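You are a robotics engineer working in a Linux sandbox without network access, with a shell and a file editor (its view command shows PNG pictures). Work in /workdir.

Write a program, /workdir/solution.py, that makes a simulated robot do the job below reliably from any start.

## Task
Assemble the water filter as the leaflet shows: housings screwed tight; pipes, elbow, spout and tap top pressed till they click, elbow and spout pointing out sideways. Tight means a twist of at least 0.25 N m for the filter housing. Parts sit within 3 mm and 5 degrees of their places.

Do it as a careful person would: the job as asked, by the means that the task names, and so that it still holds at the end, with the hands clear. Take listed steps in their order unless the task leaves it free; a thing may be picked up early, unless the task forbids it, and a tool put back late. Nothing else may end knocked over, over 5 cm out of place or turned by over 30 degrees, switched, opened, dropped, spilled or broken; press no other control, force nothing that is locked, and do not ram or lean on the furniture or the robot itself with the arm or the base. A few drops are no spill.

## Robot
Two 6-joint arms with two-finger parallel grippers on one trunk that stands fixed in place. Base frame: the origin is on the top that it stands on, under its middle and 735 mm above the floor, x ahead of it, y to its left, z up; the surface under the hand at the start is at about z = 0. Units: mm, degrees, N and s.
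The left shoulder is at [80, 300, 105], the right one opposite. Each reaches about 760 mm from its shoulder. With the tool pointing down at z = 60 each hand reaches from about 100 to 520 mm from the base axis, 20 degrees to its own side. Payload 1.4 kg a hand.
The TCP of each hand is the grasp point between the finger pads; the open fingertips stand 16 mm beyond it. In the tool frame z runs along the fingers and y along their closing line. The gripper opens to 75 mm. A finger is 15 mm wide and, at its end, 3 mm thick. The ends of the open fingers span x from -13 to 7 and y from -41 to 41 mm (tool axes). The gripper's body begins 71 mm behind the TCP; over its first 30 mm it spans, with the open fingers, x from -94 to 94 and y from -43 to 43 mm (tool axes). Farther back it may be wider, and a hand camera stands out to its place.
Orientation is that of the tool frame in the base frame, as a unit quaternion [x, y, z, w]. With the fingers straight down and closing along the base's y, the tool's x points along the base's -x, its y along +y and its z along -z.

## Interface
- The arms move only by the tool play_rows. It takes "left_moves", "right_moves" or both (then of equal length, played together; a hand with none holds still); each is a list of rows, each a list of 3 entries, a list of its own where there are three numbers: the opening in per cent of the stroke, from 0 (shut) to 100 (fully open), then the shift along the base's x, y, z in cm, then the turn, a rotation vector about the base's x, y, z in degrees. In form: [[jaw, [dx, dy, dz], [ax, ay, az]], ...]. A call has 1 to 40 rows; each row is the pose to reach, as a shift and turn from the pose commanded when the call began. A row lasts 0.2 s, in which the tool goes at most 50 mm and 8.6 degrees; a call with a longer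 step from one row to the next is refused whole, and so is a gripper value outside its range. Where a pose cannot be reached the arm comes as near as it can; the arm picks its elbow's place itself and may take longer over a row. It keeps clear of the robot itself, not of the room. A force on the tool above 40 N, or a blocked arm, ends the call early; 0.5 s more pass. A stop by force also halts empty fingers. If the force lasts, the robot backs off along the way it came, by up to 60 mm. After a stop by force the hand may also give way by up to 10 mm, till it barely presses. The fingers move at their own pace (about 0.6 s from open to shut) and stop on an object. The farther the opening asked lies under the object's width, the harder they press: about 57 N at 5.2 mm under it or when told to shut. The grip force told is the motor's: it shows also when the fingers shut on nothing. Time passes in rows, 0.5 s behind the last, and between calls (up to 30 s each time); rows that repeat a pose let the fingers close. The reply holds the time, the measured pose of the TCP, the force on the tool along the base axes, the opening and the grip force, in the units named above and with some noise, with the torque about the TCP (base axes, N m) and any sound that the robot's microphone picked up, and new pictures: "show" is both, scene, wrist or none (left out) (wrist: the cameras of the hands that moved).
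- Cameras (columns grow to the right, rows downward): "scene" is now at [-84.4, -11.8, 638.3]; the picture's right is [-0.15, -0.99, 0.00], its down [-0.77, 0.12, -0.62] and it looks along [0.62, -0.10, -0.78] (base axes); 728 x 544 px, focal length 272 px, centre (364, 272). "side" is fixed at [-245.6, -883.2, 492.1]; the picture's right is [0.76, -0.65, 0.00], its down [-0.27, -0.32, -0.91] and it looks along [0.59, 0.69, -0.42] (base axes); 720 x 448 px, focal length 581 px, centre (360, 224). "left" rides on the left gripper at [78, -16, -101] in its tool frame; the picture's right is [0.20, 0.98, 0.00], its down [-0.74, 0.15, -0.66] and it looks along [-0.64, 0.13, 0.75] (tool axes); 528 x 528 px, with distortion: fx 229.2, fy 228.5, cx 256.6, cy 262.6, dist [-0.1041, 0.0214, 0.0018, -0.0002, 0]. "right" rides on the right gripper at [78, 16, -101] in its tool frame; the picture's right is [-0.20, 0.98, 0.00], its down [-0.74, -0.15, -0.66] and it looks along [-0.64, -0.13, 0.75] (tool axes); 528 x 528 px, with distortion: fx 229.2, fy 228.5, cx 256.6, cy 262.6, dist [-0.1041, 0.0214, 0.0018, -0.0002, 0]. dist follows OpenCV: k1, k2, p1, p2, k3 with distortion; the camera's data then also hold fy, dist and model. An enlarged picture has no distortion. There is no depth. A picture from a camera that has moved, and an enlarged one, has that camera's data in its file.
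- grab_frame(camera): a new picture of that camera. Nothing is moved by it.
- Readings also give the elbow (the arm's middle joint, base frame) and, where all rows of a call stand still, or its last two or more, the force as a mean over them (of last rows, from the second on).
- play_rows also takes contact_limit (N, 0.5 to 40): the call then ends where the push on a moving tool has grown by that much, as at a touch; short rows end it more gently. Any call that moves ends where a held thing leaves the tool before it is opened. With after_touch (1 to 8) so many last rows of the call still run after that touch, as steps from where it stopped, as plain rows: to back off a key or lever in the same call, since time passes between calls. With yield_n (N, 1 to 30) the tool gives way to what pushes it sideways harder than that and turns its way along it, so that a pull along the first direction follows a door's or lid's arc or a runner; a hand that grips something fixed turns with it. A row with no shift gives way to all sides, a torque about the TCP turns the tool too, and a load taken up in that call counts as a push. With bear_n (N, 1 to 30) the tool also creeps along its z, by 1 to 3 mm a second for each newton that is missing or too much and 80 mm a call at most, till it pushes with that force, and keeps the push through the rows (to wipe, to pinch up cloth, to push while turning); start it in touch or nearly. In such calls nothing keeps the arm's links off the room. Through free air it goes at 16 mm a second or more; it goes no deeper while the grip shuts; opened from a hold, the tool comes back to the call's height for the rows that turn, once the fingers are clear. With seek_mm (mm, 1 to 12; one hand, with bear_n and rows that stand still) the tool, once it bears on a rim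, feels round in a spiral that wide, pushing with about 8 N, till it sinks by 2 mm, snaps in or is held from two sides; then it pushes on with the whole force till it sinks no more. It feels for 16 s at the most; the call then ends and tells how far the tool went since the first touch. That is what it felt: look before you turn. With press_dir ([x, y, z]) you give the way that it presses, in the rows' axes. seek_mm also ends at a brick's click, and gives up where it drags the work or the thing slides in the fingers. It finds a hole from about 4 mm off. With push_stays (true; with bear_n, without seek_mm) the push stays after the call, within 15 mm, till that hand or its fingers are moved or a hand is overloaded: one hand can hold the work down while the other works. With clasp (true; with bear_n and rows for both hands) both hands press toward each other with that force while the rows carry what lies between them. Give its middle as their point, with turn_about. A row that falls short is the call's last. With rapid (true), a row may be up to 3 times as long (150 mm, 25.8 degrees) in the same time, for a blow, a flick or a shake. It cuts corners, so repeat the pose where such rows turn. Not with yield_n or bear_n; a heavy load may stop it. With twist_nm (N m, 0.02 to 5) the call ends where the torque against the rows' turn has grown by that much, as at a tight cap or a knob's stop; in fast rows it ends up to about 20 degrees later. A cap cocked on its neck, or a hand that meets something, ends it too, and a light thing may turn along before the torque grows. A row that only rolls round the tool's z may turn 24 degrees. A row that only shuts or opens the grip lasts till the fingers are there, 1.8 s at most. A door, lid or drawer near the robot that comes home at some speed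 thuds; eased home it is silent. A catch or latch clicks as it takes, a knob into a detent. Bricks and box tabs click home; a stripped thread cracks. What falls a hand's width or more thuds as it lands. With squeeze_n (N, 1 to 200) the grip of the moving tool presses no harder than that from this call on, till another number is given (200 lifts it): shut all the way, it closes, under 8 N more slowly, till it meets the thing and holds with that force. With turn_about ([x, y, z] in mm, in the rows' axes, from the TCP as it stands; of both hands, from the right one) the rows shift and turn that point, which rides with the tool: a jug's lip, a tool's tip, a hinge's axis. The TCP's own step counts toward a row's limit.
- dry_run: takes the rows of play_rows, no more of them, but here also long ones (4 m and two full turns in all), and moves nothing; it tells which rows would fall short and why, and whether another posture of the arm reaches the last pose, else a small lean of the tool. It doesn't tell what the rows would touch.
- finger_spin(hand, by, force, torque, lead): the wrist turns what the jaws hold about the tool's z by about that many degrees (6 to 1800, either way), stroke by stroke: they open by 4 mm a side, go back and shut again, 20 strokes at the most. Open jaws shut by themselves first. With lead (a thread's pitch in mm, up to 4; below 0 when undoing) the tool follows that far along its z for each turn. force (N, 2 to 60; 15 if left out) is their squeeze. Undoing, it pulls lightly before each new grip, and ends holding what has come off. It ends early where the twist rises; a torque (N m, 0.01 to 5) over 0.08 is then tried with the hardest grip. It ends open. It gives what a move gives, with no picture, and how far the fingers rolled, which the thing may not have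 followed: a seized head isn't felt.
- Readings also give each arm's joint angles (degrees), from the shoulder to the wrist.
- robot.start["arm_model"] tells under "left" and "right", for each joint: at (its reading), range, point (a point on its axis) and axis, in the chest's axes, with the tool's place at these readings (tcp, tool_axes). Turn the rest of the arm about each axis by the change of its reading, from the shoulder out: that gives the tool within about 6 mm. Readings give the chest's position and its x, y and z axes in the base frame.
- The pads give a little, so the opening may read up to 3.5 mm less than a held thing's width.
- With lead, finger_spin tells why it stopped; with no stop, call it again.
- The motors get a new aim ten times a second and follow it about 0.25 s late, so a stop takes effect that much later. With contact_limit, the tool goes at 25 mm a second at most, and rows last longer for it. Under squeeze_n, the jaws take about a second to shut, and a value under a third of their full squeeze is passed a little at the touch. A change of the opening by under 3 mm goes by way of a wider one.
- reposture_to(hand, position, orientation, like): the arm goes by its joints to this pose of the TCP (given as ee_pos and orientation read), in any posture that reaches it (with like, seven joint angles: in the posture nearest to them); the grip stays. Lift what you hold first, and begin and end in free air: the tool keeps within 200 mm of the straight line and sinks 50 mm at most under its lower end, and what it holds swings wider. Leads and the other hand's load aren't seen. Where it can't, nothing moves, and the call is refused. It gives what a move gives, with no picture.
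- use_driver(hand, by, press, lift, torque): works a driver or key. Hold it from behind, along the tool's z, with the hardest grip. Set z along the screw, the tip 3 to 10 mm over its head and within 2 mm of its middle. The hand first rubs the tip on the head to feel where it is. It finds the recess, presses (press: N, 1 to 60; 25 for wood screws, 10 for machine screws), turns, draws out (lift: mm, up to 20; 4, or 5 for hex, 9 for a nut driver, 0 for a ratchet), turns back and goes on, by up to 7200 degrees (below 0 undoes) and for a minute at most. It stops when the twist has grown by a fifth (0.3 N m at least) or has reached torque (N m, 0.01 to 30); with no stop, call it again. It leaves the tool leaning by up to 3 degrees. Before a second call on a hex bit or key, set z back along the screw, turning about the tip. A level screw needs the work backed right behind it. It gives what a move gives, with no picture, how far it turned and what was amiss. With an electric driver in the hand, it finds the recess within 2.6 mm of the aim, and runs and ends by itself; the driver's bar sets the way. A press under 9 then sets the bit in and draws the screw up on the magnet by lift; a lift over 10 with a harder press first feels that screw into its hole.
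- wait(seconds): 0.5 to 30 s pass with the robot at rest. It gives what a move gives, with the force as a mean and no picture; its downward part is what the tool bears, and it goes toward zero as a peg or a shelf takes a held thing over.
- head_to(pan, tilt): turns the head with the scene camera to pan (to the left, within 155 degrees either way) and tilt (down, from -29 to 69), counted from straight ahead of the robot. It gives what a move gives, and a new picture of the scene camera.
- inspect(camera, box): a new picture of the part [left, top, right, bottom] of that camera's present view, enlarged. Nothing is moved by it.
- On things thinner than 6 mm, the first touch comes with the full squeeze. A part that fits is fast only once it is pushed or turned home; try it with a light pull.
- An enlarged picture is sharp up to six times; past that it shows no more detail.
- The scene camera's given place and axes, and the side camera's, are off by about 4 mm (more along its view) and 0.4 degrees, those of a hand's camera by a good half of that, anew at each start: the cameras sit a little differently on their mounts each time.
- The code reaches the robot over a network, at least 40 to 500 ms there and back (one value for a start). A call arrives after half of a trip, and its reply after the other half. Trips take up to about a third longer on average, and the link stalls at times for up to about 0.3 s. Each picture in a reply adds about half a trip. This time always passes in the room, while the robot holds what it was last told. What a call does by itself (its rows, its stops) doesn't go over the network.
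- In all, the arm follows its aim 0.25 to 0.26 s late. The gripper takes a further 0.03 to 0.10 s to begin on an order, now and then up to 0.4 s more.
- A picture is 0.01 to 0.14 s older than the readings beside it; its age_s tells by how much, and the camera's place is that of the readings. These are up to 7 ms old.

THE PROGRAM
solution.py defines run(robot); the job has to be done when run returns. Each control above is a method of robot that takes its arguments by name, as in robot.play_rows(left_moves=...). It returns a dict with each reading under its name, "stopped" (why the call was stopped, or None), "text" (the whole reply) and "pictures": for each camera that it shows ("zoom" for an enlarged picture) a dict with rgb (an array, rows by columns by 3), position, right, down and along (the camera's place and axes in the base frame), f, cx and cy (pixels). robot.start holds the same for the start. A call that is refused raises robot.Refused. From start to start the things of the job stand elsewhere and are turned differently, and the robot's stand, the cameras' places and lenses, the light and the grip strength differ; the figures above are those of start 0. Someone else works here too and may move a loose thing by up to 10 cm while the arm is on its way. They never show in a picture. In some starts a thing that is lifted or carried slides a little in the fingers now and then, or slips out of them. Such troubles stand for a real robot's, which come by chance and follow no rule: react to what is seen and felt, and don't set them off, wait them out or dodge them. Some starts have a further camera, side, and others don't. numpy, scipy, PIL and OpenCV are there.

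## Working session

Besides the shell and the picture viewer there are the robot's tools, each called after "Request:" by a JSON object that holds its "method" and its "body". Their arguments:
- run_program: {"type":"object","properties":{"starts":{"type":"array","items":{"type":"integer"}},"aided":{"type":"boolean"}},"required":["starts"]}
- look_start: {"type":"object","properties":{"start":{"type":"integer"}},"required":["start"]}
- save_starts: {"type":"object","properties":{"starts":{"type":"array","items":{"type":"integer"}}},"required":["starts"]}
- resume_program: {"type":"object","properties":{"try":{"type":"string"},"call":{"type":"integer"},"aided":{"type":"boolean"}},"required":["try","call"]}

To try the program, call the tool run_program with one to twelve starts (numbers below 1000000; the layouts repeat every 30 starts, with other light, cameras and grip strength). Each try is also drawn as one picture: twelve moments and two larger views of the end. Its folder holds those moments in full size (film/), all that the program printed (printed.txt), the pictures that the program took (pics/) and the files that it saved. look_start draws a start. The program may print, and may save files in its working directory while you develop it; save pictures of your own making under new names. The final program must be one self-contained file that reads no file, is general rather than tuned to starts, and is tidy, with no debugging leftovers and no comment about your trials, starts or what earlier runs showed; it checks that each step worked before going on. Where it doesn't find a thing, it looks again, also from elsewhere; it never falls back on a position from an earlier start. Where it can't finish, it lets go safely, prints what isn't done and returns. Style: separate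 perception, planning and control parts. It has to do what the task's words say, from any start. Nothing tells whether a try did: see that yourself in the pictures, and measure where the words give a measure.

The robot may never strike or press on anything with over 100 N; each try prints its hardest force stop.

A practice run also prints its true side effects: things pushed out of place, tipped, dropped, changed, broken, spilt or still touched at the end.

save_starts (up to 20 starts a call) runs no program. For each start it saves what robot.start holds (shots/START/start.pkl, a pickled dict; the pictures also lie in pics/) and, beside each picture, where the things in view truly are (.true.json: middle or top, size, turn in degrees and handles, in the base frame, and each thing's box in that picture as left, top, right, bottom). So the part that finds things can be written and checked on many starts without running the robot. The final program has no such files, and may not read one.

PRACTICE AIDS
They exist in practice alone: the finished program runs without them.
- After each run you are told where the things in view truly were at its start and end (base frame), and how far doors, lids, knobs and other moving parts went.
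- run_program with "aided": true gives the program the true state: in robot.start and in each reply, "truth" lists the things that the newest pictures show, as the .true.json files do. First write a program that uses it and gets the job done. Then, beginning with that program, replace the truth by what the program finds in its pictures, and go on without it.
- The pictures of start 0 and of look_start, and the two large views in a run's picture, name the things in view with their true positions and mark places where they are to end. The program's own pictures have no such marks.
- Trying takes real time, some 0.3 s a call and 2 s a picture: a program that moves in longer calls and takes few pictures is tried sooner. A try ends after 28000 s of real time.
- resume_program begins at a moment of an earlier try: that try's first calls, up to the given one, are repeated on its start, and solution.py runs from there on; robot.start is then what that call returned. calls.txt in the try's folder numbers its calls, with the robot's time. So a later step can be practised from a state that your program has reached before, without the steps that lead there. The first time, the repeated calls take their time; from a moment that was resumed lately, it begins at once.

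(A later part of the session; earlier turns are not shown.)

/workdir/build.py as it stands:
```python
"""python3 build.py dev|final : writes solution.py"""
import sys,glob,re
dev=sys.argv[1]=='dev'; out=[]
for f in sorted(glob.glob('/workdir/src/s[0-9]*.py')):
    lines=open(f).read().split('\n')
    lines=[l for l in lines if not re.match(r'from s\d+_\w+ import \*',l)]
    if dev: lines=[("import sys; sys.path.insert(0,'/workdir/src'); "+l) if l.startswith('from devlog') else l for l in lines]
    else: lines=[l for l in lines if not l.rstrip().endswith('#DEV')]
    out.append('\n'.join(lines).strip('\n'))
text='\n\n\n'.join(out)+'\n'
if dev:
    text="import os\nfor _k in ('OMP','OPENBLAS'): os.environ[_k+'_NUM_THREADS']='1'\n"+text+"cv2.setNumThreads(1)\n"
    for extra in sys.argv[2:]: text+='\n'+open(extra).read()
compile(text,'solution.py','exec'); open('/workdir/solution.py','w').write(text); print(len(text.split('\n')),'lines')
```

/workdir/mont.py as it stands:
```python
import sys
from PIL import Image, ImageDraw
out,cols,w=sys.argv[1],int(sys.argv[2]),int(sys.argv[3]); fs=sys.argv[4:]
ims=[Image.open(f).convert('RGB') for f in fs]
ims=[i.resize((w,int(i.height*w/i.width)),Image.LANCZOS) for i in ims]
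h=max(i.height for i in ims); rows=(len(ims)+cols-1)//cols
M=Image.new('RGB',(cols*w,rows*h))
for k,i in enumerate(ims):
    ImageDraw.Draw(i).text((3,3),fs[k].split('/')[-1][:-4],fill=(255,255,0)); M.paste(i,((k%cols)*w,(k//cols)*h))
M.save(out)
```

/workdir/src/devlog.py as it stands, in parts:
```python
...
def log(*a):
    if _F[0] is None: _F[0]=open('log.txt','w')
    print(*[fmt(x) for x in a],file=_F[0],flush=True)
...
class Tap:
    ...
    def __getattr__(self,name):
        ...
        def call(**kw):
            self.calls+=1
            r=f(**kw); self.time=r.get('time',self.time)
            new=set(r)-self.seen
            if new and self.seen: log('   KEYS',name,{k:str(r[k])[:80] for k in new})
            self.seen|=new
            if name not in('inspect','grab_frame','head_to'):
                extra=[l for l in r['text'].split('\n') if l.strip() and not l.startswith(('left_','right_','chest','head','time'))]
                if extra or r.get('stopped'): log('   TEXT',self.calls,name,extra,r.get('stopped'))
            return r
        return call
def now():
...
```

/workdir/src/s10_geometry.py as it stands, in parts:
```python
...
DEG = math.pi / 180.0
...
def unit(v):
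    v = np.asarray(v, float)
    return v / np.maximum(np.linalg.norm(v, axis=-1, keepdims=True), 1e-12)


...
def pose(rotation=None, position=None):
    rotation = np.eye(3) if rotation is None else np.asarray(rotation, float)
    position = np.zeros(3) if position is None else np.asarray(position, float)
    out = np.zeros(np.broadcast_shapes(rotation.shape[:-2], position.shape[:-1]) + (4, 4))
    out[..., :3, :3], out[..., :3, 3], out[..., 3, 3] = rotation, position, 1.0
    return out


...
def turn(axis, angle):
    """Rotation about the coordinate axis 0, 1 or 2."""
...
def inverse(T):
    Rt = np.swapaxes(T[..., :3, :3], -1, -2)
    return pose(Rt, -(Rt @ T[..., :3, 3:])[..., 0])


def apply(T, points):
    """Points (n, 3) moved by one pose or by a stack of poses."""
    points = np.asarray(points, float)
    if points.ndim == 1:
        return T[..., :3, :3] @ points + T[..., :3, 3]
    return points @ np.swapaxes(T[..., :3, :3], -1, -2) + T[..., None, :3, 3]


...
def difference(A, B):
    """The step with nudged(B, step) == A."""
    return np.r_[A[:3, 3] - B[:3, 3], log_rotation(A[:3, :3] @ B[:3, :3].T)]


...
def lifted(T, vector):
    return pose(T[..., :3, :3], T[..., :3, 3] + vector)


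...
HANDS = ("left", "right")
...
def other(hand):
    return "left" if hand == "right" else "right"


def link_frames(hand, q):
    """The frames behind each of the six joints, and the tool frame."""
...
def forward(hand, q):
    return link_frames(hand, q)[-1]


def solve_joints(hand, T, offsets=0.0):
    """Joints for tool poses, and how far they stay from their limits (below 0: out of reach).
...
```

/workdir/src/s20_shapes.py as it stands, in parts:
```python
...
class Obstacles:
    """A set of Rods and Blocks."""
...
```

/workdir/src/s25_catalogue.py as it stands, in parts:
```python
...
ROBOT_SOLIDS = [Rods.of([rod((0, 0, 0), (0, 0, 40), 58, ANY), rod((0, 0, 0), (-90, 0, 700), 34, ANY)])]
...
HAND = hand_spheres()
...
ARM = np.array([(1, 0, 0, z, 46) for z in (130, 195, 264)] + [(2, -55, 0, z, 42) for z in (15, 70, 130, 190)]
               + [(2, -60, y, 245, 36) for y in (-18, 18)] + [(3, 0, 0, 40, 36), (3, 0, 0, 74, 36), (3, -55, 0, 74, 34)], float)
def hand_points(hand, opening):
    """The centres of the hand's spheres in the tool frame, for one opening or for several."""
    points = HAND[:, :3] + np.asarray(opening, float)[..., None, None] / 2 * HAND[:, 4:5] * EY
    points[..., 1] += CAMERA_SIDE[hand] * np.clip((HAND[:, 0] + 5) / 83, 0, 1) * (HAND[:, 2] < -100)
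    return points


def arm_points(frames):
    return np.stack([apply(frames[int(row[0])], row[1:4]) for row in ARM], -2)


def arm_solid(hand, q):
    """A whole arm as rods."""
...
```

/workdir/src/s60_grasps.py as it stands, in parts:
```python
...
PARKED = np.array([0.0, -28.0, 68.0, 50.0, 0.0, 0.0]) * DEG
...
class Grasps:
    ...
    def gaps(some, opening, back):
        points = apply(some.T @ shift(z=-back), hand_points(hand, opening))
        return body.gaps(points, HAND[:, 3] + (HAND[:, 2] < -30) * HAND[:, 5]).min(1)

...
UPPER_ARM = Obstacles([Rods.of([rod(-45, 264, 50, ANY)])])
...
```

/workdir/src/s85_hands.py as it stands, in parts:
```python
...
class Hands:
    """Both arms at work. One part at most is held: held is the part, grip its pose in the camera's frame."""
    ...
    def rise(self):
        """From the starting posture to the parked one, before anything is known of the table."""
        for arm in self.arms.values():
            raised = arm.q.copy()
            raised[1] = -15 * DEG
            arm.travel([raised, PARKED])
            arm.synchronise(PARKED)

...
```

```bash
cd /workdir && W=230 ./L 010_start4 | grep -v "^survey" | sed -n '/STEP/,$p' | grep -v "sight.*chi [0-9] " | grep -v glide| cut -c1-200
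```

```text
STEP 12 link pipe [call 14 t 15 cpu 20 mem 381]
   TEXT 15 play_rows (right joints allow a turn about the tool's z of: [90.0, -160.0]) None
   KEYS grab_frame {'taken': ''}
   sight 0.76 chi 10 [14.3 7.12 14.8] [1.41 -3.45 -3.47] #9
   TEXT 17 play_rows (right joints allow a turn about the tool's z of: [210.0, -60.0]) None
   sight 0.69 chi 16 [-16.1 10.4 8.57] [2.66 0.25 0.29] #10
   TEXT 19 play_rows (right joints allow a turn about the tool's z of: [250.0, 0.0]) None
   TEXT 21 play_rows (right joints allow a turn about the tool's z of: [230.0, -10.0]) None
   sight 0.73 chi 17 [-3.07 -3.94 2.02] [0.06 -0.51 0.36] #12
   TEXT 23 play_rows (right joints allow a turn about the tool's z of: [230.0, -10.0]) None
   TEXT 25 play_rows (right joints allow a turn about the tool's z of: [120.0, -120.0]) None
   TEXT 26 play_rows (right joints allow a turn about the tool's z of: [100.0, -140.0]) None
calibrated right [call 27 t 78 cpu 22 mem 381]
  leg right 0.91 final tilt 7 > 8 w 53.00 at [265.1 -587.6 17.3] [call 27 t 78 cpu 22 mem 381]
   TEXT 28 play_rows (right joints allow a turn about the tool's z of: [70.0, -170.0]) None
   KEYS inspect {'2.96 times; it has an f, cx and cy of its own': ''}
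   part moved [-1.54 -1.91 -0.20] 1.23
   TEXT 30 play_rows (right joints allow a turn about the tool's z of: [70.0, -170.0]) None
   TEXT 31 play_rows (right joints allow a turn about the tool's z of: [70.0, -170.0]) None
   KEYS play_rows {'left_mean force': '[0.0, 0.35, 0.0]', 'right_mean force': '[0.68, -0.49, 2.82]'}
   TEXT 32 play_rows (right joints allow a turn about the tool's z of: [70.0, -170.0]) None
   gripped 51.70 of 53.00
   TEXT 33 play_rows (right joints allow a turn about the tool's z of: [70.0, -170.0]) None
   KEYS inspect {'2.93 times; it has an f, cx and cy of its own': ''}
   held 0.56 [1.13 -0.82 -2.35] [-0.73 -1.20 -0.32] #16
   TEXT 35 play_rows (right joints allow a turn about the tool's z of: [70.0, -170.0]) None
   KEYS inspect {'1.73 times; it has an f, cx and cy of its own': ''}
   held 0.50 [0.46 -0.02 1.54] [0.44 0.61 0.13] #17
  at [0.62 1.57 21.2]
   TEXT 37 play_rows (right joints allow a turn about the tool's z of: [70.0, -170.0]) None
   KEYS inspect {'1.74 times; it has an f, cx and cy of its own': ''}
   held 0.55 [-0.88 0.04 -0.70] [0.10 0.16 0.09] #19
  at [-1.18 -0.90 15.1]
   TEXT 39 play_rows (right joints allow a turn about the tool's z of: [70.0, -170.0]) None
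  entered [0.36 0.38 12.6] of 13.20
   KEYS play_rows {'heard': 'snap'}
   TEXT 40 play_rows (right joints allow a turn about the tool's z of: [70.0, -170.0] heard: snap) None
  push 5.00 [0.71 0.01 3.69] [-0.45 0.32 -0.19] [-0.60 -1.25 -4.56] [-0.30 0.50 2.60] 51.70
   TEXT 41 play_rows (right joints allow a turn about the tool's z of: [70.0, -170.0]) None
  down [0.76 0.38 4.10] [-7.25 -8.04 -5.29]
   TEXT 42 play_rows (right joints allow a turn about the tool's z of: [70.0, -170.0]) None
  push 8.00 [1.16 0.52 2.91] [0.15 -0.04 -0.06] [0.14 0.44 -10.2] [3.20 5.10 10.7] 51.90
   TEXT 43 play_rows (right joints allow a turn about the tool's z of: [70.0, -170.0]) None
  push 13.00 [1.11 0.20 1.94] [-0.11 0.00 0.15] [-2.69 -2.86 -17.3] [3.10 2.80 15.5] 51.90
   TEXT 44 play_rows (right joints allow a turn about the tool's z of: [70.0, -170.0]) None
  push 18.00 [1.13 0.18 0.86] [0.23 -0.12 -0.03] [1.38 1.62 -20.0] [-1.00 1.20 18.3] 51.90
   TEXT 45 play_rows (right joints allow a turn about the tool's z of: [70.0, -170.0]) None
  push 23.00 [2.19 -1.25 -1.02] [-0.22 0.23 -0.00] [-0.05 -0.03 -25.6] [1.60 2.40 23.5] 51.90
   TEXT 46 play_rows (right joints allow a turn about the tool's z of: [70.0, -170.0]) None
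  push 28.00 [1.69 -2.33 -3.05] [0.11 -0.01 0.14] [1.57 1.20 -29.8] [2.00 2.20 29.8] 51.90
   TEXT 47 play_rows (right joints allow a turn about the tool's z of: [70.0, -170.0]) None
  push 33.00 [2.15 -2.63 -6.33] [-0.22 0.23 -0.05] [-2.10 -1.99 -35.9] [1.10 1.20 33.8] 51.90
   TEXT 48 play_rows (right joints allow a turn about the tool's z of: [70.0, -170.0]) None
   TEXT 49 play_rows (right joints allow a turn about the tool's z of: [70.0, -170.0]) None
   TEXT 50 play_rows (right joints allow a turn about the tool's z of: [70.0, -170.0]) None
   KEYS inspect {'2.36 times; it has an f, cx and cy of its own': ''}
  SITS link  0.51 [0.20 -2.32 0.60 1.26] free 0.53 [0.30 -2.37 -0.53 4.94] #22
STEP 14 elbow [call 51 t 125 cpu 23 mem 381]
 NO ROUTE
STEP 15 trim ring [call 51 t 125 cpu 24 mem 381]
  leg right 3.45 final tilt 17 > 22 w 40.00 at [369.3 -552.5 15.6] [call 51 t 125 cpu 24 mem 381]
   TEXT 52 play_rows (right joints allow a turn about the tool's z of: [100.0, -140.0]) None
   KEYS inspect {'3.63 times; it has an f, cx and cy of its own': ''}
   part moved [-1.03 -0.78 -0.39] 0.93
   TEXT 54 play_rows (right joints allow a turn about the tool's z of: [100.0, -140.0]) None
   TEXT 55 play_rows (right joints allow a turn about the tool's z of: [100.0, -140.0]) None
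   TEXT 56 play_rows (right joints allow a turn about the tool's z of: [100.0, -140.0]) None
   gripped 38.10 of 40.00
   TEXT 57 play_rows (right joints allow a turn about the tool's z of: [100.0, -140.0]) None
   KEYS inspect {'3.66 times; it has an f, cx and cy of its own': ''}
   held 0.66 [-0.73 -1.01 0.53] [0.93 -2.35 -0.23] #24
   TEXT 59 play_rows (right joints allow a turn about the tool's z of: [80.0, -160.0]) None
   KEYS inspect {'1.71 times; it has an f, cx and cy of its own': ''}
   slipped? (0.48 0.48) (0.48 0.48 0.23 0.38)
   held 0.48 [0.48 -0.04 -0.55] [0.25 -0.88 -0.10] #25
  at [1.14 -3.33 23.9]
   TEXT 61 play_rows (right joints allow a turn about the tool's z of: [90.0, -160.0]) None
   held 0.58 [-0.05 0.25 0.06] [-0.00 0.49 -0.05] #27
  at [-2.48 -2.01 18.6]
   TEXT 63 play_rows (right joints allow a turn about the tool's z of: [90.0, -160.0]) None
  entered [3.61 1.48 13.1] of 12.80
   TEXT 64 play_rows (right joints allow a turn about the tool's z of: [90.0, -160.0]) None
  push 5.00 [3.67 1.39 12.0] [-0.07 -0.22 -0.06] [0.84 0.33 -9.44] [-2.60 0.00 7.80] 37.80
   TEXT 65 play_rows (right joints allow a turn about the tool's z of: [90.0, -160.0]) None
   TEXT 66 play_rows (right joints allow a turn about the tool's z of: [80.0, -160.0]) None
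   held 0.60 [0.30 -0.17 0.01] [-0.00 0.13 0.03] #29
  at [-1.00 -0.47 15.5]
   TEXT 68 play_rows (right joints allow a turn about the tool's z of: [80.0, -160.0]) None
  entered [-0.51 -0.16 7.70] of 12.80
   TEXT 69 play_rows (right joints allow a turn about the tool's z of: [90.0, -160.0]) None
  down [-0.75 0.09 -0.75] [-0.03 0.56 -3.88]
   TEXT 70 play_rows (right joints allow a turn about the tool's z of: [90.0, -160.0]) None
   TEXT 71 play_rows (right joints allow a turn about the tool's z of: [90.0, -160.0]) None
   TEXT 72 play_rows (right joints allow a turn about the tool's z of: [80.0, -160.0]) None
   KEYS inspect {'2.26 times; it has an f, cx and cy of its own': ''}
  SITS trim  0.63 [0.28 0.42 -0.59 0.19] free 0.60 [0.98 0.42 -1.10 1.06] #32
STEP 16 spout [call 73 t 169 cpu 25 mem 381]
  leg right 27.53 stop tilt 54 > 21 w 24.00 at [223.7 -481.7 46.7] [call 73 t 169 cpu 27 mem 423]
   TEXT 74 play_rows (right joints allow a turn about the tool's z of: [130.0, -70.0]) None
   KEYS inspect {'1.40 times; it has an f, cx and cy of its own': ''}
   not there #33
 TROUBLE the spout is not where it was
   TEXT 76 play_rows (right joints allow a turn about the tool's z of: [110.0, -110.0]) None
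   KEYS inspect {'3.16 times; it has an f, cx and cy of its own': ''}
   KEYS inspect {'4.18 times; it has an f, cx and cy of its own': ''}
   KEYS inspect {'4.89 times; it has an f, cx and cy of its own': ''}
   KEYS inspect {'3.35 times; it has an f, cx and cy of its own': ''}
  leg right 13.81 stop tilt 21 > 3 w 24.00 at [241.0 -462.2 29.2] [call 85 t 182 cpu 31 mem 423]
   TEXT 86 play_rows (right joints allow a turn about the tool's z of: [120.0, -130.0]) None
   KEYS inspect {'1.53 times; it has an f, cx and cy of its own': ''}
   not there #42
 TROUBLE the spout is not where it was
   TEXT 88 play_rows (right joints allow a turn about the tool's z of: [110.0, -110.0]) None
  leg right 13.81 stop tilt 22 > 3 w 24.00 at [241.0 -462.3 29.1] [call 97 t 200 cpu 35 mem 423]
   TEXT 98 play_rows (right joints allow a turn about the tool's z of: [120.0, -130.0]) None
   part moved [0.73 -6.73 -8.11] 13.18
   TEXT 100 play_rows (right joints allow a turn about the tool's z of: [140.0, -110.0]) None
   TEXT 101 play_rows (right joints allow a turn about the tool's z of: [140.0, -110.0]) None
   TEXT 102 play_rows (right joints allow a turn about the tool's z of: [140.0, -110.0]) None
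   gripped 23.90 of 24.00
   TEXT 103 play_rows (right joints allow a turn about the tool's z of: [140.0, -110.0]) None
   KEYS inspect {'1.60 times; it has an f, cx and cy of its own': ''}
   held 0.52 [-2.33 -0.19 1.26] [-0.37 0.52 -0.81] #52
   TEXT 105 play_rows (right joints allow a turn about the tool's z of: [10.0, -230.0]) None
   TEXT 106 play_rows (right joints allow a turn about the tool's z of: [10.0, -230.0]) None
   KEYS inspect {'1.62 times; it has an f, cx and cy of its own': ''}
   held 0.58 [0.33 -0.58 0.76] [0.25 0.35 0.31] #53
   TEXT 108 play_rows (right joints allow a turn about the tool's z of: [10.0, -230.0]) None
   TEXT 109 play_rows (right joints allow a turn about the tool's z of: [10.0, -230.0]) None
   TEXT 110 play_rows (right joints allow a turn about the tool's z of: [10.0, -230.0]) None
   TEXT 111 play_rows (right joints allow a turn about the tool's z of: [10.0, -230.0]) None
  leg right 3.62 final tilt 33 > 60 w 10.00 at [130.9 -575.0 10.8] [call 111 t 240 cpu 37 mem 423]
   TEXT 112 play_rows (right joints allow a turn about the tool's z of: [40.0, -200.0]) None
   KEYS inspect {'1.18 times; it has an f, cx and cy of its own': ''}
   not there #54
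 TROUBLE the spout is not where it was
   TEXT 114 play_rows (right joints allow a turn about the tool's z of: [110.0, -130.0]) None
   TEXT 115 play_rows (right joints allow a turn about the tool's z of: [110.0, -110.0]) None
  leg right 16.61 stop tilt 45 > 45 w 10.00 at [131.2 -623.1 21.3] [call 124 t 254 cpu 40 mem 423]
   TEXT 125 play_rows (right joints allow a turn about the tool's z of: [220.0, -20.0]) None
   KEYS inspect {'1.04 times; it has an f, cx and cy of its own': ''}
   part moved [16.2 26.9 11.5] 86.79
 TROUBLE the spout cannot be brought to its place
   TEXT 127 play_rows (right joints allow a turn about the tool's z of: [110.0, -110.0]) None
 NO ROUTE
STEP 17 tap top [call 136 t 272 cpu 43 mem 423]
  leg right 1.82 final tilt 1 > 0 w 32.00 at [182.5 -338.6 10.9] [call 136 t 272 cpu 44 mem 423]
   TEXT 137 play_rows (right joints allow a turn about the tool's z of: [80.0, -10.0]) None
   KEYS inspect {'3.62 times; it has an f, cx and cy of its own': ''}
   part moved [-0.44 -2.69 0.49] 0.62
   TEXT 139 play_rows (right joints allow a turn about the tool's z of: [70.0, -10.0]) None
   TEXT 140 play_rows (right joints allow a turn about the tool's z of: [70.0, 0.0]) None
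   TEXT 141 play_rows (right joints allow a turn about the tool's z of: [80.0, 0.0]) None
   gripped 30.70 of 32.00
   TEXT 142 play_rows (right joints allow a turn about the tool's z of: [90.0, -10.0]) None
   KEYS inspect {'3.67 times; it has an f, cx and cy of its own': ''}
   slipped? (0.48 0.48) (0.48 0.35 0.36 0.26)
   held 0.48 [-1.59 -1.09 0.53] [-0.39 -0.13 1.80] #73
   TEXT 144 play_rows (right joints allow a turn about the tool's z of: [10.0, -230.0]) None
   slipped? (0.43 0.43) (0.43 0.26 0.25 0.26)
   held 0.43 [-0.24 -0.21 0.31] [0.16 0.48 0.04] #74
  at [0.57 0.26 23.2]
   TEXT 146 play_rows (right joints allow a turn about the tool's z of: [10.0, -230.0]) None
   KEYS inspect {'1.72 times; it has an f, cx and cy of its own': ''}
   slipped? (0.49 0.50) (0.49 0.48 0.35 0.47)
   held 0.50 [0.45 0.17 0.19] [0.03 -0.03 -0.06] #76
   sight 0.68 chi 10 [0.66 -0.91 -0.15] [-0.04 -0.08 -0.13] #77
  at [-0.80 0.54 16.7]
   TEXT 148 play_rows (right joints allow a turn about the tool's z of: [10.0, -230.0]) None
  entered [1.10 -0.19 9.52] of 12.90
   TEXT 149 play_rows (right joints allow a turn about the tool's z of: [10.0, -230.0]) None
  down [1.71 -0.43 0.61] [2.84 -0.78 -2.89]
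   TEXT 150 play_rows (right joints allow a turn about the tool's z of: [10.0, -230.0] heard: snap) None
  push 8.00 [3.04 -0.87 -3.05] [-0.45 0.40 -0.02] [-1.57 -0.48 -10.6] [3.70 1.50 8.80] 30.70
   TEXT 151 play_rows (right joints allow a turn about the tool's z of: [10.0, -230.0]) None
  push 13.00 [2.71 -1.68 -4.02] [-0.09 0.07 0.02] [0.82 -0.74 -17.2] [2.90 0.00 16.2] 30.70
   TEXT 152 play_rows (right joints allow a turn about the tool's z of: [10.0, -230.0]) None
  push 18.00 [2.23 -3.18 -4.49] [-0.17 0.32 0.19] [-0.77 -1.45 -23.3] [1.50 -2.10 19.1] 30.70
   TEXT 153 play_rows (right joints allow a turn about the tool's z of: [10.0, -230.0]) None
  push 23.00 [3.14 -5.39 -8.24] [-0.14 0.78 -0.11] [-1.36 0.00 -25.6] [-0.20 0.20 23.6] 30.70
   TEXT 154 play_rows (right joints allow a turn about the tool's z of: [10.0, -230.0]) None
  push 28.00 [3.52 -5.58 -9.75] [0.02 0.16 0.07] [-1.17 0.60 -32.1] [-0.90 -0.90 30.8] 30.70
   TEXT 155 play_rows (right joints allow a turn about the tool's z of: [10.0, -230.0]) None
  push 33.00 [3.47 -6.04 -10.2] [-0.17 0.00 0.05] [0.15 -0.48 -37.9] [2.40 0.30 37.2] 30.70
   TEXT 156 play_rows (right joints allow a turn about the tool's z of: [10.0, -230.0]) None
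   TEXT 157 play_rows (right joints allow a turn about the tool's z of: [10.0, -230.0]) None
   TEXT 158 play_rows (right joints allow a turn about the tool's z of: [10.0, -230.0]) None
   KEYS inspect {'2.27 times; it has an f, cx and cy of its own': ''}
  SITS tap t 0.62 [0.54 -0.29 -0.88 0.65] free 0.63 [0.99 -0.35 -1.67 0.97] #79
STEP 0 seal ring [call 159 t 320 cpu 46 mem 423]
  leg right 5.61 final tilt 0 > 0 w 59.00 at [268.2 -407.3 21.9] [call 159 t 320 cpu 47 mem 423]
   TEXT 160 play_rows (right joints allow a turn about the tool's z of: [150.0, -100.0]) None
   KEYS inspect {'2.97 times; it has an f, cx and cy of its own': ''}
   part moved [-0.86 -0.90 1.24] 0.10
   TEXT 162 play_rows (right joints allow a turn about the tool's z of: [150.0, -100.0]) None
   TEXT 163 play_rows (right joints allow a turn about the tool's z of: [150.0, -100.0]) None
   gripped 57.70 of 59.00
   TEXT 164 play_rows (right joints allow a turn about the tool's z of: [150.0, -100.0]) None
   KEYS inspect {'3.06 times; it has an f, cx and cy of its own': ''}
   held 0.67 [-0.37 -0.83 0.17] [0.05 -0.25 0.07] #81
   TEXT 166 play_rows (right joints allow a turn about the tool's z of: [10.0, -70.0]) None
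   KEYS inspect {'1.70 times; it has an f, cx and cy of its own': ''}
   held 0.71 [0.30 -0.50 -0.14] [2.17 -1.06 0.07] #82
  at [0.88 1.74 31.5]
   TEXT 168 play_rows (right joints allow a turn about the tool's z of: [10.0, -230.0]) None
   held 0.70 [-0.39 0.05 -0.25] [0.06 -0.35 -0.01] #84
  at [-0.59 -0.44 21.6]
   TEXT 170 play_rows (right joints allow a turn about the tool's z of: [10.0, -230.0]) None
  entered [-2.82 -1.33 18.6] of 16.90
   TEXT 171 play_rows (right joints allow a turn about the tool's z of: [10.0, -230.0]) None
  push 5.00 [-2.23 -1.12 17.5] [0.07 0.23 -0.02] [-8.18 -6.67 -11.3] [3.50 1.70 8.20] 57.70
   TEXT 172 play_rows (right joints allow a turn about the tool's z of: [10.0, -230.0]) None
   TEXT 173 play_rows (right joints allow a turn about the tool's z of: [10.0, -230.0]) None
   held 0.70 [0.19 0.24 0.18] [0.03 0.49 -0.04] #86
  at [1.46 1.40 16.7]
   TEXT 175 play_rows (right joints allow a turn about the tool's z of: [10.0, -230.0]) None
  entered [1.67 0.92 14.6] of 16.90
   TEXT 176 play_rows (right joints allow a turn about the tool's z of: [10.0, -230.0]) None
  push 5.00 [2.31 -0.67 2.68] [-0.67 0.96 0.18] [-5.15 -4.66 -5.50] [-4.40 -3.00 -0.10] 57.70
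   TEXT 177 play_rows (right joints allow a turn about the tool's z of: [10.0, -230.0]) None
  down [1.78 1.09 1.43] [-17.4 -15.0 -9.15]
   TEXT 178 play_rows (right joints allow a turn about the tool's z of: [10.0, -230.0]) None
   TEXT 179 play_rows (right joints allow a turn about the tool's z of: [10.0, -230.0]) None
   TEXT 180 play_rows (right joints allow a turn about the tool's z of: [10.0, -230.0]) None
   KEYS inspect {'2.30 times; it has an f, cx and cy of its own': ''}
  SITS seal  0.75 [1.05 0.45 -0.95 1.02] free 0.78 [0.98 0.46 -1.24 1.23] #89
STEP 3 white sediment cartridge [call 181 t 363 cpu 48 mem 423]
  leg right 3.11 final tilt 46 > 45 w 36.00 at [188.7 316.4 50.6] [call 181 t 363 cpu 49 mem 423]
   TEXT 182 play_rows (right joints allow a turn about the tool's z of: [120.0, -110.0]) None
   TEXT 183 play_rows (right joints allow a turn about the tool's z of: [120.0, -20.0]) None
   KEYS inspect {'2.02 times; it has an f, cx and cy of its own': ''}
   part moved [-2.63 1.22 0.27] 0.89
   KEYS play_rows {'right hand out of reach, approached as far as the arm can': 'row 7 (row 7: the arm would meet the other arm; short by 5.0 mm and 0.0 degrees)'}
   TEXT 185 play_rows (right hand out of reach, approached as far as the arm can: row 7 (row 7: the arm would meet the other arm; short by 5.0 mm and 0.0 degrees) right joints allow a turn about the t
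   TEXT 186 play_rows (right joints allow a turn about the tool's z of: [120.0, -110.0]) None
 TROUBLE the fingers met something on their way
   TEXT 187 play_rows (right joints allow a turn about the tool's z of: [110.0, -110.0]) None
   TEXT 197 play_rows (right joints allow a turn about the tool's z of: [110.0, -110.0]) None
   TEXT 198 play_rows (left joints allow a turn about the tool's z of: [140.0, -100.0]) None
   TEXT 200 play_rows (right joints allow a turn about the tool's z of: [110.0, -110.0]) None
   TEXT 201 play_rows (left joints allow a turn about the tool's z of: [10.0, -230.0]) None
   TEXT 203 play_rows (right joints allow a turn about the tool's z of: [110.0, -110.0]) None
   TEXT 204 play_rows (left joints allow a turn about the tool's z of: [30.0, -30.0]) None
   TEXT 206 play_rows (right joints allow a turn about the tool's z of: [110.0, -110.0]) None
   TEXT 207 play_rows (left joints allow a turn about the tool's z of: [30.0, -50.0]) None
   TEXT 209 play_rows (right joints allow a turn about the tool's z of: [110.0, -110.0]) None
   TEXT 210 play_rows (left joints allow a turn about the tool's z of: [160.0, -70.0]) None
   TEXT 211 play_rows (left joints allow a turn about the tool's z of: [170.0, -60.0]) None
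   TEXT 213 play_rows (right joints allow a turn about the tool's z of: [110.0, -110.0]) None
   TEXT 214 play_rows (left joints allow a turn about the tool's z of: [220.0, -10.0]) None
calibrated left [call 215 t 435 cpu 52 mem 423]
  leg left 1.77 final tilt 15 > 15 w 36.00 at [186.1 317.7 50.9] [call 215 t 435 cpu 52 mem 423]
   TEXT 216 play_rows (right joints allow a turn about the tool's z of: [110.0, -110.0]) None
   TEXT 217 play_rows (left joints allow a turn about the tool's z of: [130.0, -100.0]) None
   KEYS inspect {'2.33 times; it has an f, cx and cy of its own': ''}
   part moved [5.36 0.06 -0.51] 2.58
   TEXT 219 play_rows (right joints allow a turn about the tool's z of: [110.0, -110.0]) None
   TEXT 220 play_rows (left joints allow a turn about the tool's z of: [30.0, -80.0]) None
   TEXT 221 play_rows (left joints allow a turn about the tool's z of: [0.0, -30.0]) None
   TEXT 222 play_rows (left joints allow a turn about the tool's z of: [0.0, -30.0]) None
   TEXT 223 play_rows (left joints allow a turn about the tool's z of: [0.0, -60.0]) None
   gripped 35.40 of 36.00
   TEXT 224 play_rows (left joints allow a turn about the tool's z of: [20.0, -90.0]) None
   KEYS inspect {'2.08 times; it has an f, cx and cy of its own': ''}
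   held 0.60 [0.95 0.05 -2.73] [-0.54 2.97 0.16] #106
   TEXT 226 play_rows (right joints allow a turn about the tool's z of: [110.0, -110.0]) None
   TEXT 227 play_rows (left joints allow a turn about the tool's z of: [120.0, -120.0]) None
   KEYS inspect {'1.88 times; it has an f, cx and cy of its own': ''}
   held 0.68 [0.38 -0.05 0.09] [0.03 -0.02 -0.01] #107
  at [0.96 -0.30 41.6]
   TEXT 229 play_rows (left joints allow a turn about the tool's z of: [110.0, -120.0]) None
   KEYS inspect {'1.86 times; it has an f, cx and cy of its own': ''}
   held 0.67 [-0.18 -0.08 0.18] [0.15 -0.09 -0.03] #109
  at [-1.09 0.03 29.5]
   TEXT 231 play_rows (left joints allow a turn about the tool's z of: [120.0, -120.0]) None
  entered [-0.22 0.79 20.4] of 24.10
   TEXT 232 play_rows (left joints allow a turn about the tool's z of: [120.0, -120.0]) None
  down [0.16 1.36 -0.97] [-10.8 10.6 -7.31]
   TEXT 233 play_rows (left joints allow a turn about the tool's z of: [120.0, -120.0]) None
   TEXT 234 play_rows (left joints allow a turn about the tool's z of: [120.0, -120.0]) None
   TEXT 235 play_rows (left joints allow a turn about the tool's z of: [110.0, -120.0]) None
   KEYS inspect {'2.61 times; it has an f, cx and cy of its own': ''}
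  SITS white 0.69 [-0.64 0.40 0.01 0.60] free 0.69 [-0.69 0.41 0.05 0.63] #112
STEP 6 top guide [call 236 t 475 cpu 53 mem 423]
  leg left 2.06 final tilt 14 > 22 w 32.00 at [325.6 371.0 12.6] [call 236 t 475 cpu 54 mem 423]
   TEXT 237 play_rows (right joints allow a turn about the tool's z of: [110.0, -110.0]) None
   TEXT 238 play_rows (left joints allow a turn about the tool's z of: [200.0, -50.0]) None
   part moved [2.17 5.65 -0.76] 55.52
   TEXT 240 play_rows (right joints allow a turn about the tool's z of: [110.0, -110.0]) None
   TEXT 241 play_rows (left joints allow a turn about the tool's z of: [190.0, -60.0]) None
   TEXT 242 play_rows (left joints allow a turn about the tool's z of: [190.0, -60.0]) None
   TEXT 243 play_rows (left joints allow a turn about the tool's z of: [190.0, -60.0]) None
   TEXT 244 play_rows (left joints allow a turn about the tool's z of: [190.0, -60.0]) None
   gripped 30.60 of 32.00
   TEXT 245 play_rows (left joints allow a turn about the tool's z of: [190.0, -60.0]) None
   slipped? (0.16 0.16) (0.48 0.49 0.17 0.40)
   held 0.41 [-3.27 0.01 -3.94] [-0.63 59.7 -2.37] #114
   TEXT 247 play_rows (right joints allow a turn about the tool's z of: [110.0, -110.0]) None
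   KEYS play_rows {'left hand out of reach, approached as far as the arm can': 'row 20 (row 20: joint 4 at its end (1 is at the shoulder); short by 4.0 mm and 3'}
   TEXT 248 play_rows (left hand out of reach, approached as far as the arm can: row 20 (row 20: joint 4 at its end (1 is at the shoulder); short by 4.0 mm and 3.0 degrees) left joints allow a turn ab
   held 0.63 [-0.64 -0.04 0.77] [-0.23 -0.06 0.09] #115
   support 0.43 [-0.44 1.17 90.5] #117
  at [-258.4 -11.3 37.4]
   TEXT 250 play_rows (left joints allow a turn about the tool's z of: [90.0, -150.0]) None
   held 0.62 [0.05 -0.03 0.04] [-0.02 0.04 0.02] #118
   support 0.36 [-0.42 1.16 90.5] #120
  at [-255.9 -6.19 34.8]
   TEXT 252 play_rows (left joints allow a turn about the tool's z of: [90.0, -150.0]) None
  entered [-254.8 -3.30 30.0] of 9.50
   TEXT 253 play_rows (left hand out of reach, approached as far as the arm can: row 8 (row 8: joint 4 at its end (1 is at the shoulder); short by 8.0 mm and 3.0 degrees) left joints allow a turn abou
  push 5.00 [-372.1 44.8 53.7] [13.4 -2.00 53.9] [-296.4 -81.9 -285.6] [-6.80 -1.80 -6.00] 30.60
   TEXT 254 play_rows (left hand out of reach, approached as far as the arm can: row 1 (row 1: joint 4 at its end (1 is at the shoulder); short by 8.0 mm and 4.0 degrees) left joints allow a turn abou
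   TEXT 255 play_rows (left hand out of reach, approached as far as the arm can: row 6 (row 6: joint 4 at its end (1 is at the shoulder); short by 5.0 mm and 2.0 degrees) left joints allow a turn abou
   TEXT 256 play_rows (left hand out of reach, approached as far as the arm can: row 4 (row 4: joint 4 at its end (1 is at the shoulder); short by 5.0 mm and 2.0 degrees) left joints allow a turn abou
   TEXT 257 play_rows (left joints allow a turn about the tool's z of: [160.0, -80.0]) None
   slipped? (0.51 0.51) (0.55 0.56 0.55 0.25)
   held 0.51 [0.41 0.40 -0.40] [0.04 -0.35 -0.19] #121
   base not seen
   support 0.00 [-0.01 0.02 90.5] #123
  at [-347.4 45.2 37.1]
   TEXT 259 play_rows (left joints allow a turn about the tool's z of: [160.0, -80.0]) None
  entered [-344.1 47.7 31.8] of 9.50
   TEXT 260 play_rows (left hand out of reach, approached as far as the arm can: row 3 (row 3: joint 4 at its end (1 is at the shoulder); short by 19.0 mm and 8.0 degrees) left joints allow a turn abo
  push 5.00 [-370.1 66.4 36.5] [5.96 -2.96 12.5] [-145.4 -1.33 -121.0] [-7.30 -0.60 -4.50] 30.60
   TEXT 261 play_rows (left hand out of reach, approached as far as the arm can: row 1 (row 1: joint 4 at its end (1 is at the shoulder); short by 7.0 mm and 3.0 degrees) left joints allow a turn abou
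   TEXT 262 play_rows (left hand out of reach, approached as far as the arm can: row 3 (row 3: joint 4 at its end (1 is at the shoulder); short by 6.0 mm and 2.0 degrees) left joints allow a turn abou
   TEXT 263 play_rows (left joints allow a turn about the tool's z of: [20.0, -60.0]) None
   slipped? (0.52 0.52) (0.54 0.54 0.52 0.27)
   held 0.52 [0.28 0.08 -0.35] [-0.06 -0.05 0.00] #124
   base not seen
   support 0.00 [-0.01 0.02 90.5] #126
  at [-366.1 67.8 27.9]
   TEXT 265 play_rows (left joints allow a turn about the tool's z of: [40.0, -60.0]) None
  entered [-363.9 72.2 24.4] of 9.50
   TEXT 266 play_rows (left hand out of reach, approached as far as the arm can: row 2 (row 2: joint 4 at its end (1 is at the shoulder); short by 17.0 mm and 8.0 degrees) left joints allow a turn abo
  push 5.00 [-374.2 81.7 24.4] [2.99 -1.52 5.74] [-99.9 5.27 -77.2] [-1.20 0.30 0.70] 30.60
   TEXT 267 play_rows (left hand out of reach, approached as far as the arm can: row 1 (row 1: joint 4 at its end (1 is at the shoulder); short by 6.0 mm and 2.0 degrees) left joints allow a turn abou
   TEXT 268 play_rows (left hand out of reach, approached as far as the arm can: row 2 (row 2: joint 4 at its end (1 is at the shoulder); short by 6.0 mm and 2.0 degrees) left joints allow a turn abou
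   TEXT 269 play_rows (left joints allow a turn about the tool's z of: [10.0, -50.0]) None
   held 0.56 [0.31 -0.10 0.14] [-0.08 0.08 0.08] #127
   base not seen
   support 0.00 [-0.01 0.02 90.5] #129
  at [-371.3 84.3 19.3]
   TEXT 271 play_rows (left joints allow a turn about the tool's z of: [20.0, -40.0]) None
  entered [-369.2 86.6 15.7] of 9.50
   TEXT 272 play_rows (left hand out of reach, approached as far as the arm can: row 1 (row 1: joint 4 at its end (1 is at the shoulder); short by 4.0 mm and 2.0 degrees) left joints allow a turn abou
  push 5.00 [-373.8 93.9 11.0] [1.52 -1.08 3.58] [-66.6 6.19 -47.4] [-8.70 0.60 -5.40] 30.60
   TEXT 273 play_rows (left hand out of reach, approached as far as the arm can: row 1 (row 1: joint 4 at its end (1 is at the shoulder); short by 12.0 mm and 5.0 degrees) left joints allow a turn abo
   TEXT 274 play_rows (left hand out of reach, approached as far as the arm can: row 1 (row 1: joint 4 at its end (1 is at the shoulder); short by 4.0 mm and 1.0 degrees) left joints allow a turn abou
   TEXT 275 play_rows (left joints allow a turn about the tool's z of: [10.0, -40.0]) None
   held 0.59 [-0.40 -0.01 -0.15] [0.07 0.18 -0.08] #130
   base not seen
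   support 0.00 [-0.01 0.02 90.5] #132
  at [-374.1 99.0 8.97]
   TEXT 277 play_rows (left joints allow a turn about the tool's z of: [10.0, -40.0]) None
  entered [-372.4 101.6 5.45] of 9.50
```

```bash
cd /workdir && python3 - <<'EOF'
s=open('src/devlog.py').read()
a=s.index("            new=set(r)"); b=s.index("            return r\n")
s=s[:a]+'''            if name not in('inspect','grab_frame','head_to'):
                extra=[l[:230] for l in r['text'].split('\\n') if l.strip() and not l.startswith(('left_','right_','chest','head ','time','left joints allow','right joints allow','stops so far'))]
                if extra: log('   TEXT',self.calls,extra)
'''+s[b:]
open('src/devlog.py','w').write(s)
EOF
python3 mont.py v/m.png 4 470 runs/010_start2/dbg/01{5,6,7}.jpg runs/010_start7/dbg/022.jpg runs/010_start4/dbg/{022,113,114,079,033,042,051,054}.jpg
```

```text
(no output)
```

View /workdir/v/m.png

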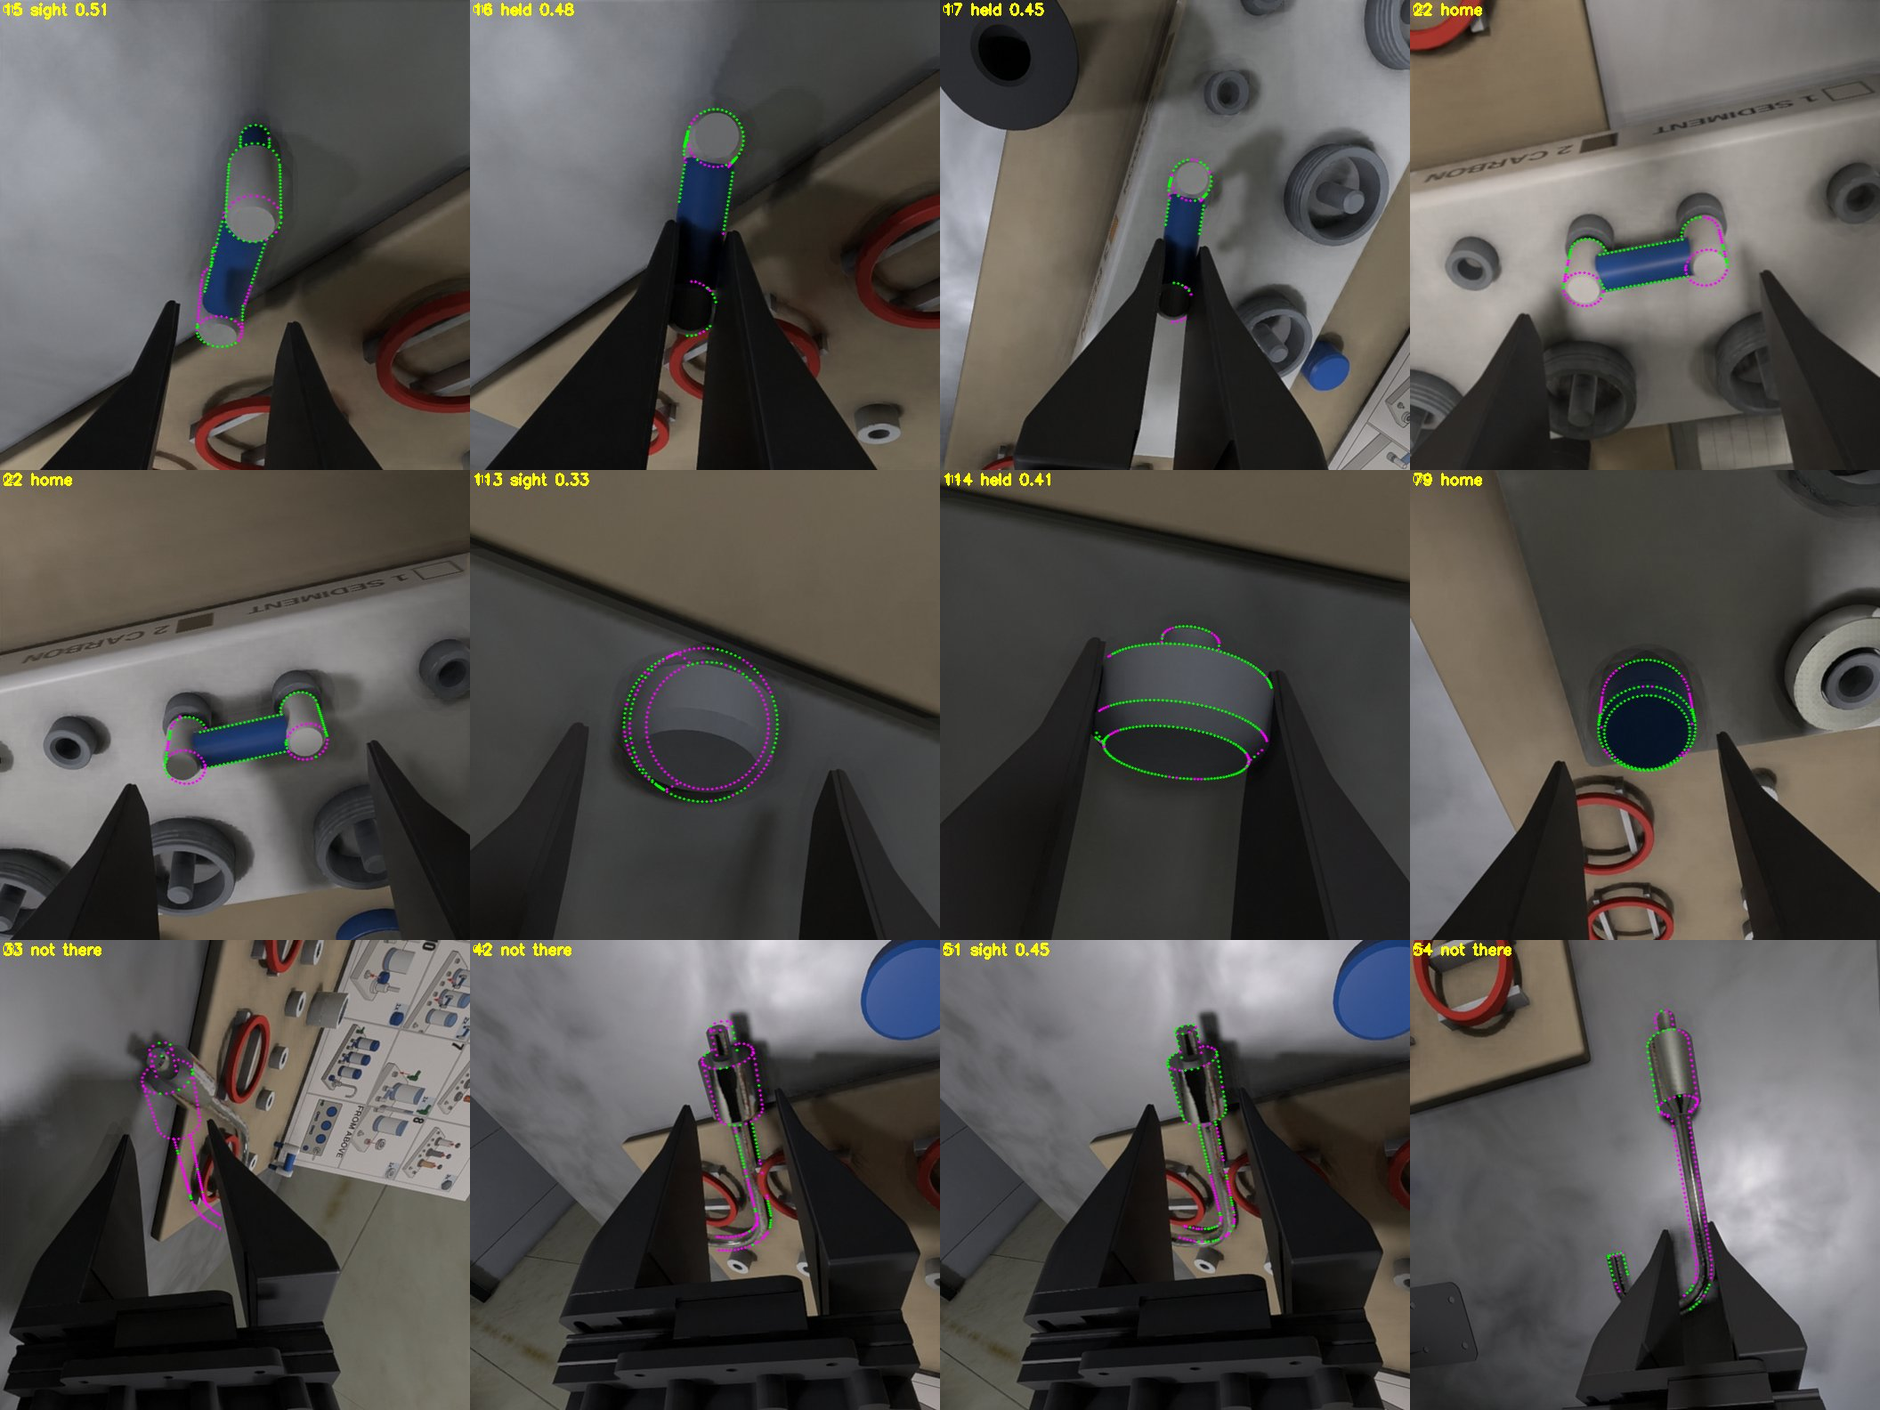

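```bash
cd /workdir && cat > exp/t3.py <<'EOF'
def run(robot):
    import pickle,re
    H=Hands(Tap(robot)); H.rise(); rng=np.random.default_rng(1); out=[]
    for hand in HANDS:
        arm=H.arms[hand]
        obs=Obstacles(ROBOT_SOLIDS+[arm_solid(other(hand),PARKED)])
        def gap(q):
            f=link_frames(hand,q)
            g=np.minimum(obs.gaps(apply(f[6],hand_points(hand,60.)),HAND[:,3],far=120).min(-1),obs.gaps(arm_points(f)[...,1:,:],ARM[1:,4],far=120).min(-1))
            own=apply(inverse(f[1])@f[6],hand_points(hand,60.))
            return np.minimum(g,UPPER_ARM.gaps(own,HAND[:,3],far=120).min(-1))
        n=0
        while n<110:
            N=3000
            T=pose(position=np.c_[rng.uniform(90,330,N),rng.uniform(-480,480,N),rng.uniform(5,170,N)])@turn(2,rng.uniform(0,6.3,N))@turn(1,math.pi-rng.uniform(0,80*DEG,N))@turn(2,rng.uniform(0,6.3,N))
            q,m=solve_joints(hand,T); k=np.nonzero(m>3*DEG)[0]; g=gap(q[k]); k=k[(g<0)&(g>-25)]
            for i in k[:40]:
                d=unit(np.r_[1.0,rng.normal()*.7,abs(rng.normal())*.3])
                line=lifted(T[i],np.linspace(104,0,27)[:,None]*d); ql,ml=solve_joints(hand,line)
                if ml.min()<2*DEG or gap(ql[0])<45: continue
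                way=np.linspace(PARKED,ql[0],14)[1:]
                if gap(way).min()<40: continue
                rows=np.r_[way,ql[1:]]; O=forward(hand,arm.aim)
                moves=[[80.,(s[:3]/10).tolist(),(s[3:]/DEG).tolist()] for s in (difference(X,O) for X in forward(hand,rows))]
                try: r=robot.dry_run(**{hand+'_moves':moves})
                except robot.Refused as e: log('refused',e); continue
                out.append((hand,rows,r['text'])); n+=1
                if n<4: log(r['text'][:700],list(r))
    pickle.dump(out,open('probe.pkl','wb'))
EOF
python3 build.py dev exp/t3.py; free -m
```

```text
2640 lines
               total        used        free      shared  buff/cache   available
Mem:            3984         288        3773          13          93        3695
Swap:              0           0           0
```

Request:
{"method": "run_program", "body": {"starts": [1]}}

```text
start 1: the program ran to its end; ended at 31 s after 247 calls; force stops 0; side effects: none; picture: runs/011_start1/film.png
truly, at the start (base frame, mm): filter base middle [350.0, 102.0, 43.0], turned -90.0 degrees; red seal ring middle [270.0, -123.0, 23.0], turned -90.0 degrees; white sediment cartridge middle [231.0, 523.0, 62.0], turned 135.0 degrees; grey top guide middle [222.0, 321.0, 24.0], turned 90.0 degrees; red seal ring middle [270.0, -208.0, 23.0], turned -90.0 degrees; black carbon cartridge middle [524.0, 209.0, 62.0], turned -4.0 degrees; grey top guide middle [176.0, 217.0, 12.0], turned 104.0 degrees; red seal ring middle [270.0, -293.0, 23.0], turned -90.0 degrees; orange resin cartridge middle [196.0, 439.0, 50.0], turned -143.0 degrees; grey top guide middle [397.0, 493.0, 24.0], turned 118.0 degrees; chrome trim ring middle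 [481.0, 28.0, 18.0], turned 151.0 degrees; filter housing middle [407.0, 591.0, 60.0], turned 45.0 degrees; filter housing middle [505.0, 515.0, 72.0], turned -100.0 degrees; filter housing middle [513.0, 278.0, 72.0], turned -77.0 degrees; blue link pipe middle [191.0, 171.0, 18.0], turned -131.0 degrees; blue link pipe middle [332.0, -150.0, 24.0], turned 17.0 degrees
truly, at the end (base frame, mm): filter base middle [350.0, 102.0, 43.0], turned -90.0 degrees; red seal ring middle [270.0, -123.0, 23.0], turned -90.0 degrees; white sediment cartridge middle [231.0, 523.0, 62.0], turned 135.0 degrees; grey top guide middle [222.0, 321.0, 24.0], turned 90.0 degrees; red seal ring middle [270.0, -208.0, 23.0], turned -90.0 degrees; black carbon cartridge middle [524.0, 209.0, 62.0], turned -4.0 degrees; grey top guide middle [176.0, 217.0, 12.0], turned 104.0 degrees; red seal ring middle [270.0, -293.0, 23.0], turned -90.0 degrees; orange resin cartridge middle [196.0, 439.0, 50.0], turned -143.0 degrees; grey top guide middle [397.0, 493.0, 24.0], turned 118.0 degrees; chrome trim ring middle [481.0, 28.0, 18.0], turned 151.0 degrees; filter housing middle [407.0, 591.0, 60.0], turned 45.0 degrees; filter housing middle [505.0, 515.0, 72.0], turned -100.0 degrees; filter housing middle [513.0, 278.0, 72.0], turned -77.0 degrees; blue link pipe middle [191.0, 171.0, 18.0], turned -131.0 degrees; blue link pipe middle [332.0, -150.0, 24.0], turned 17.0 degrees
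```

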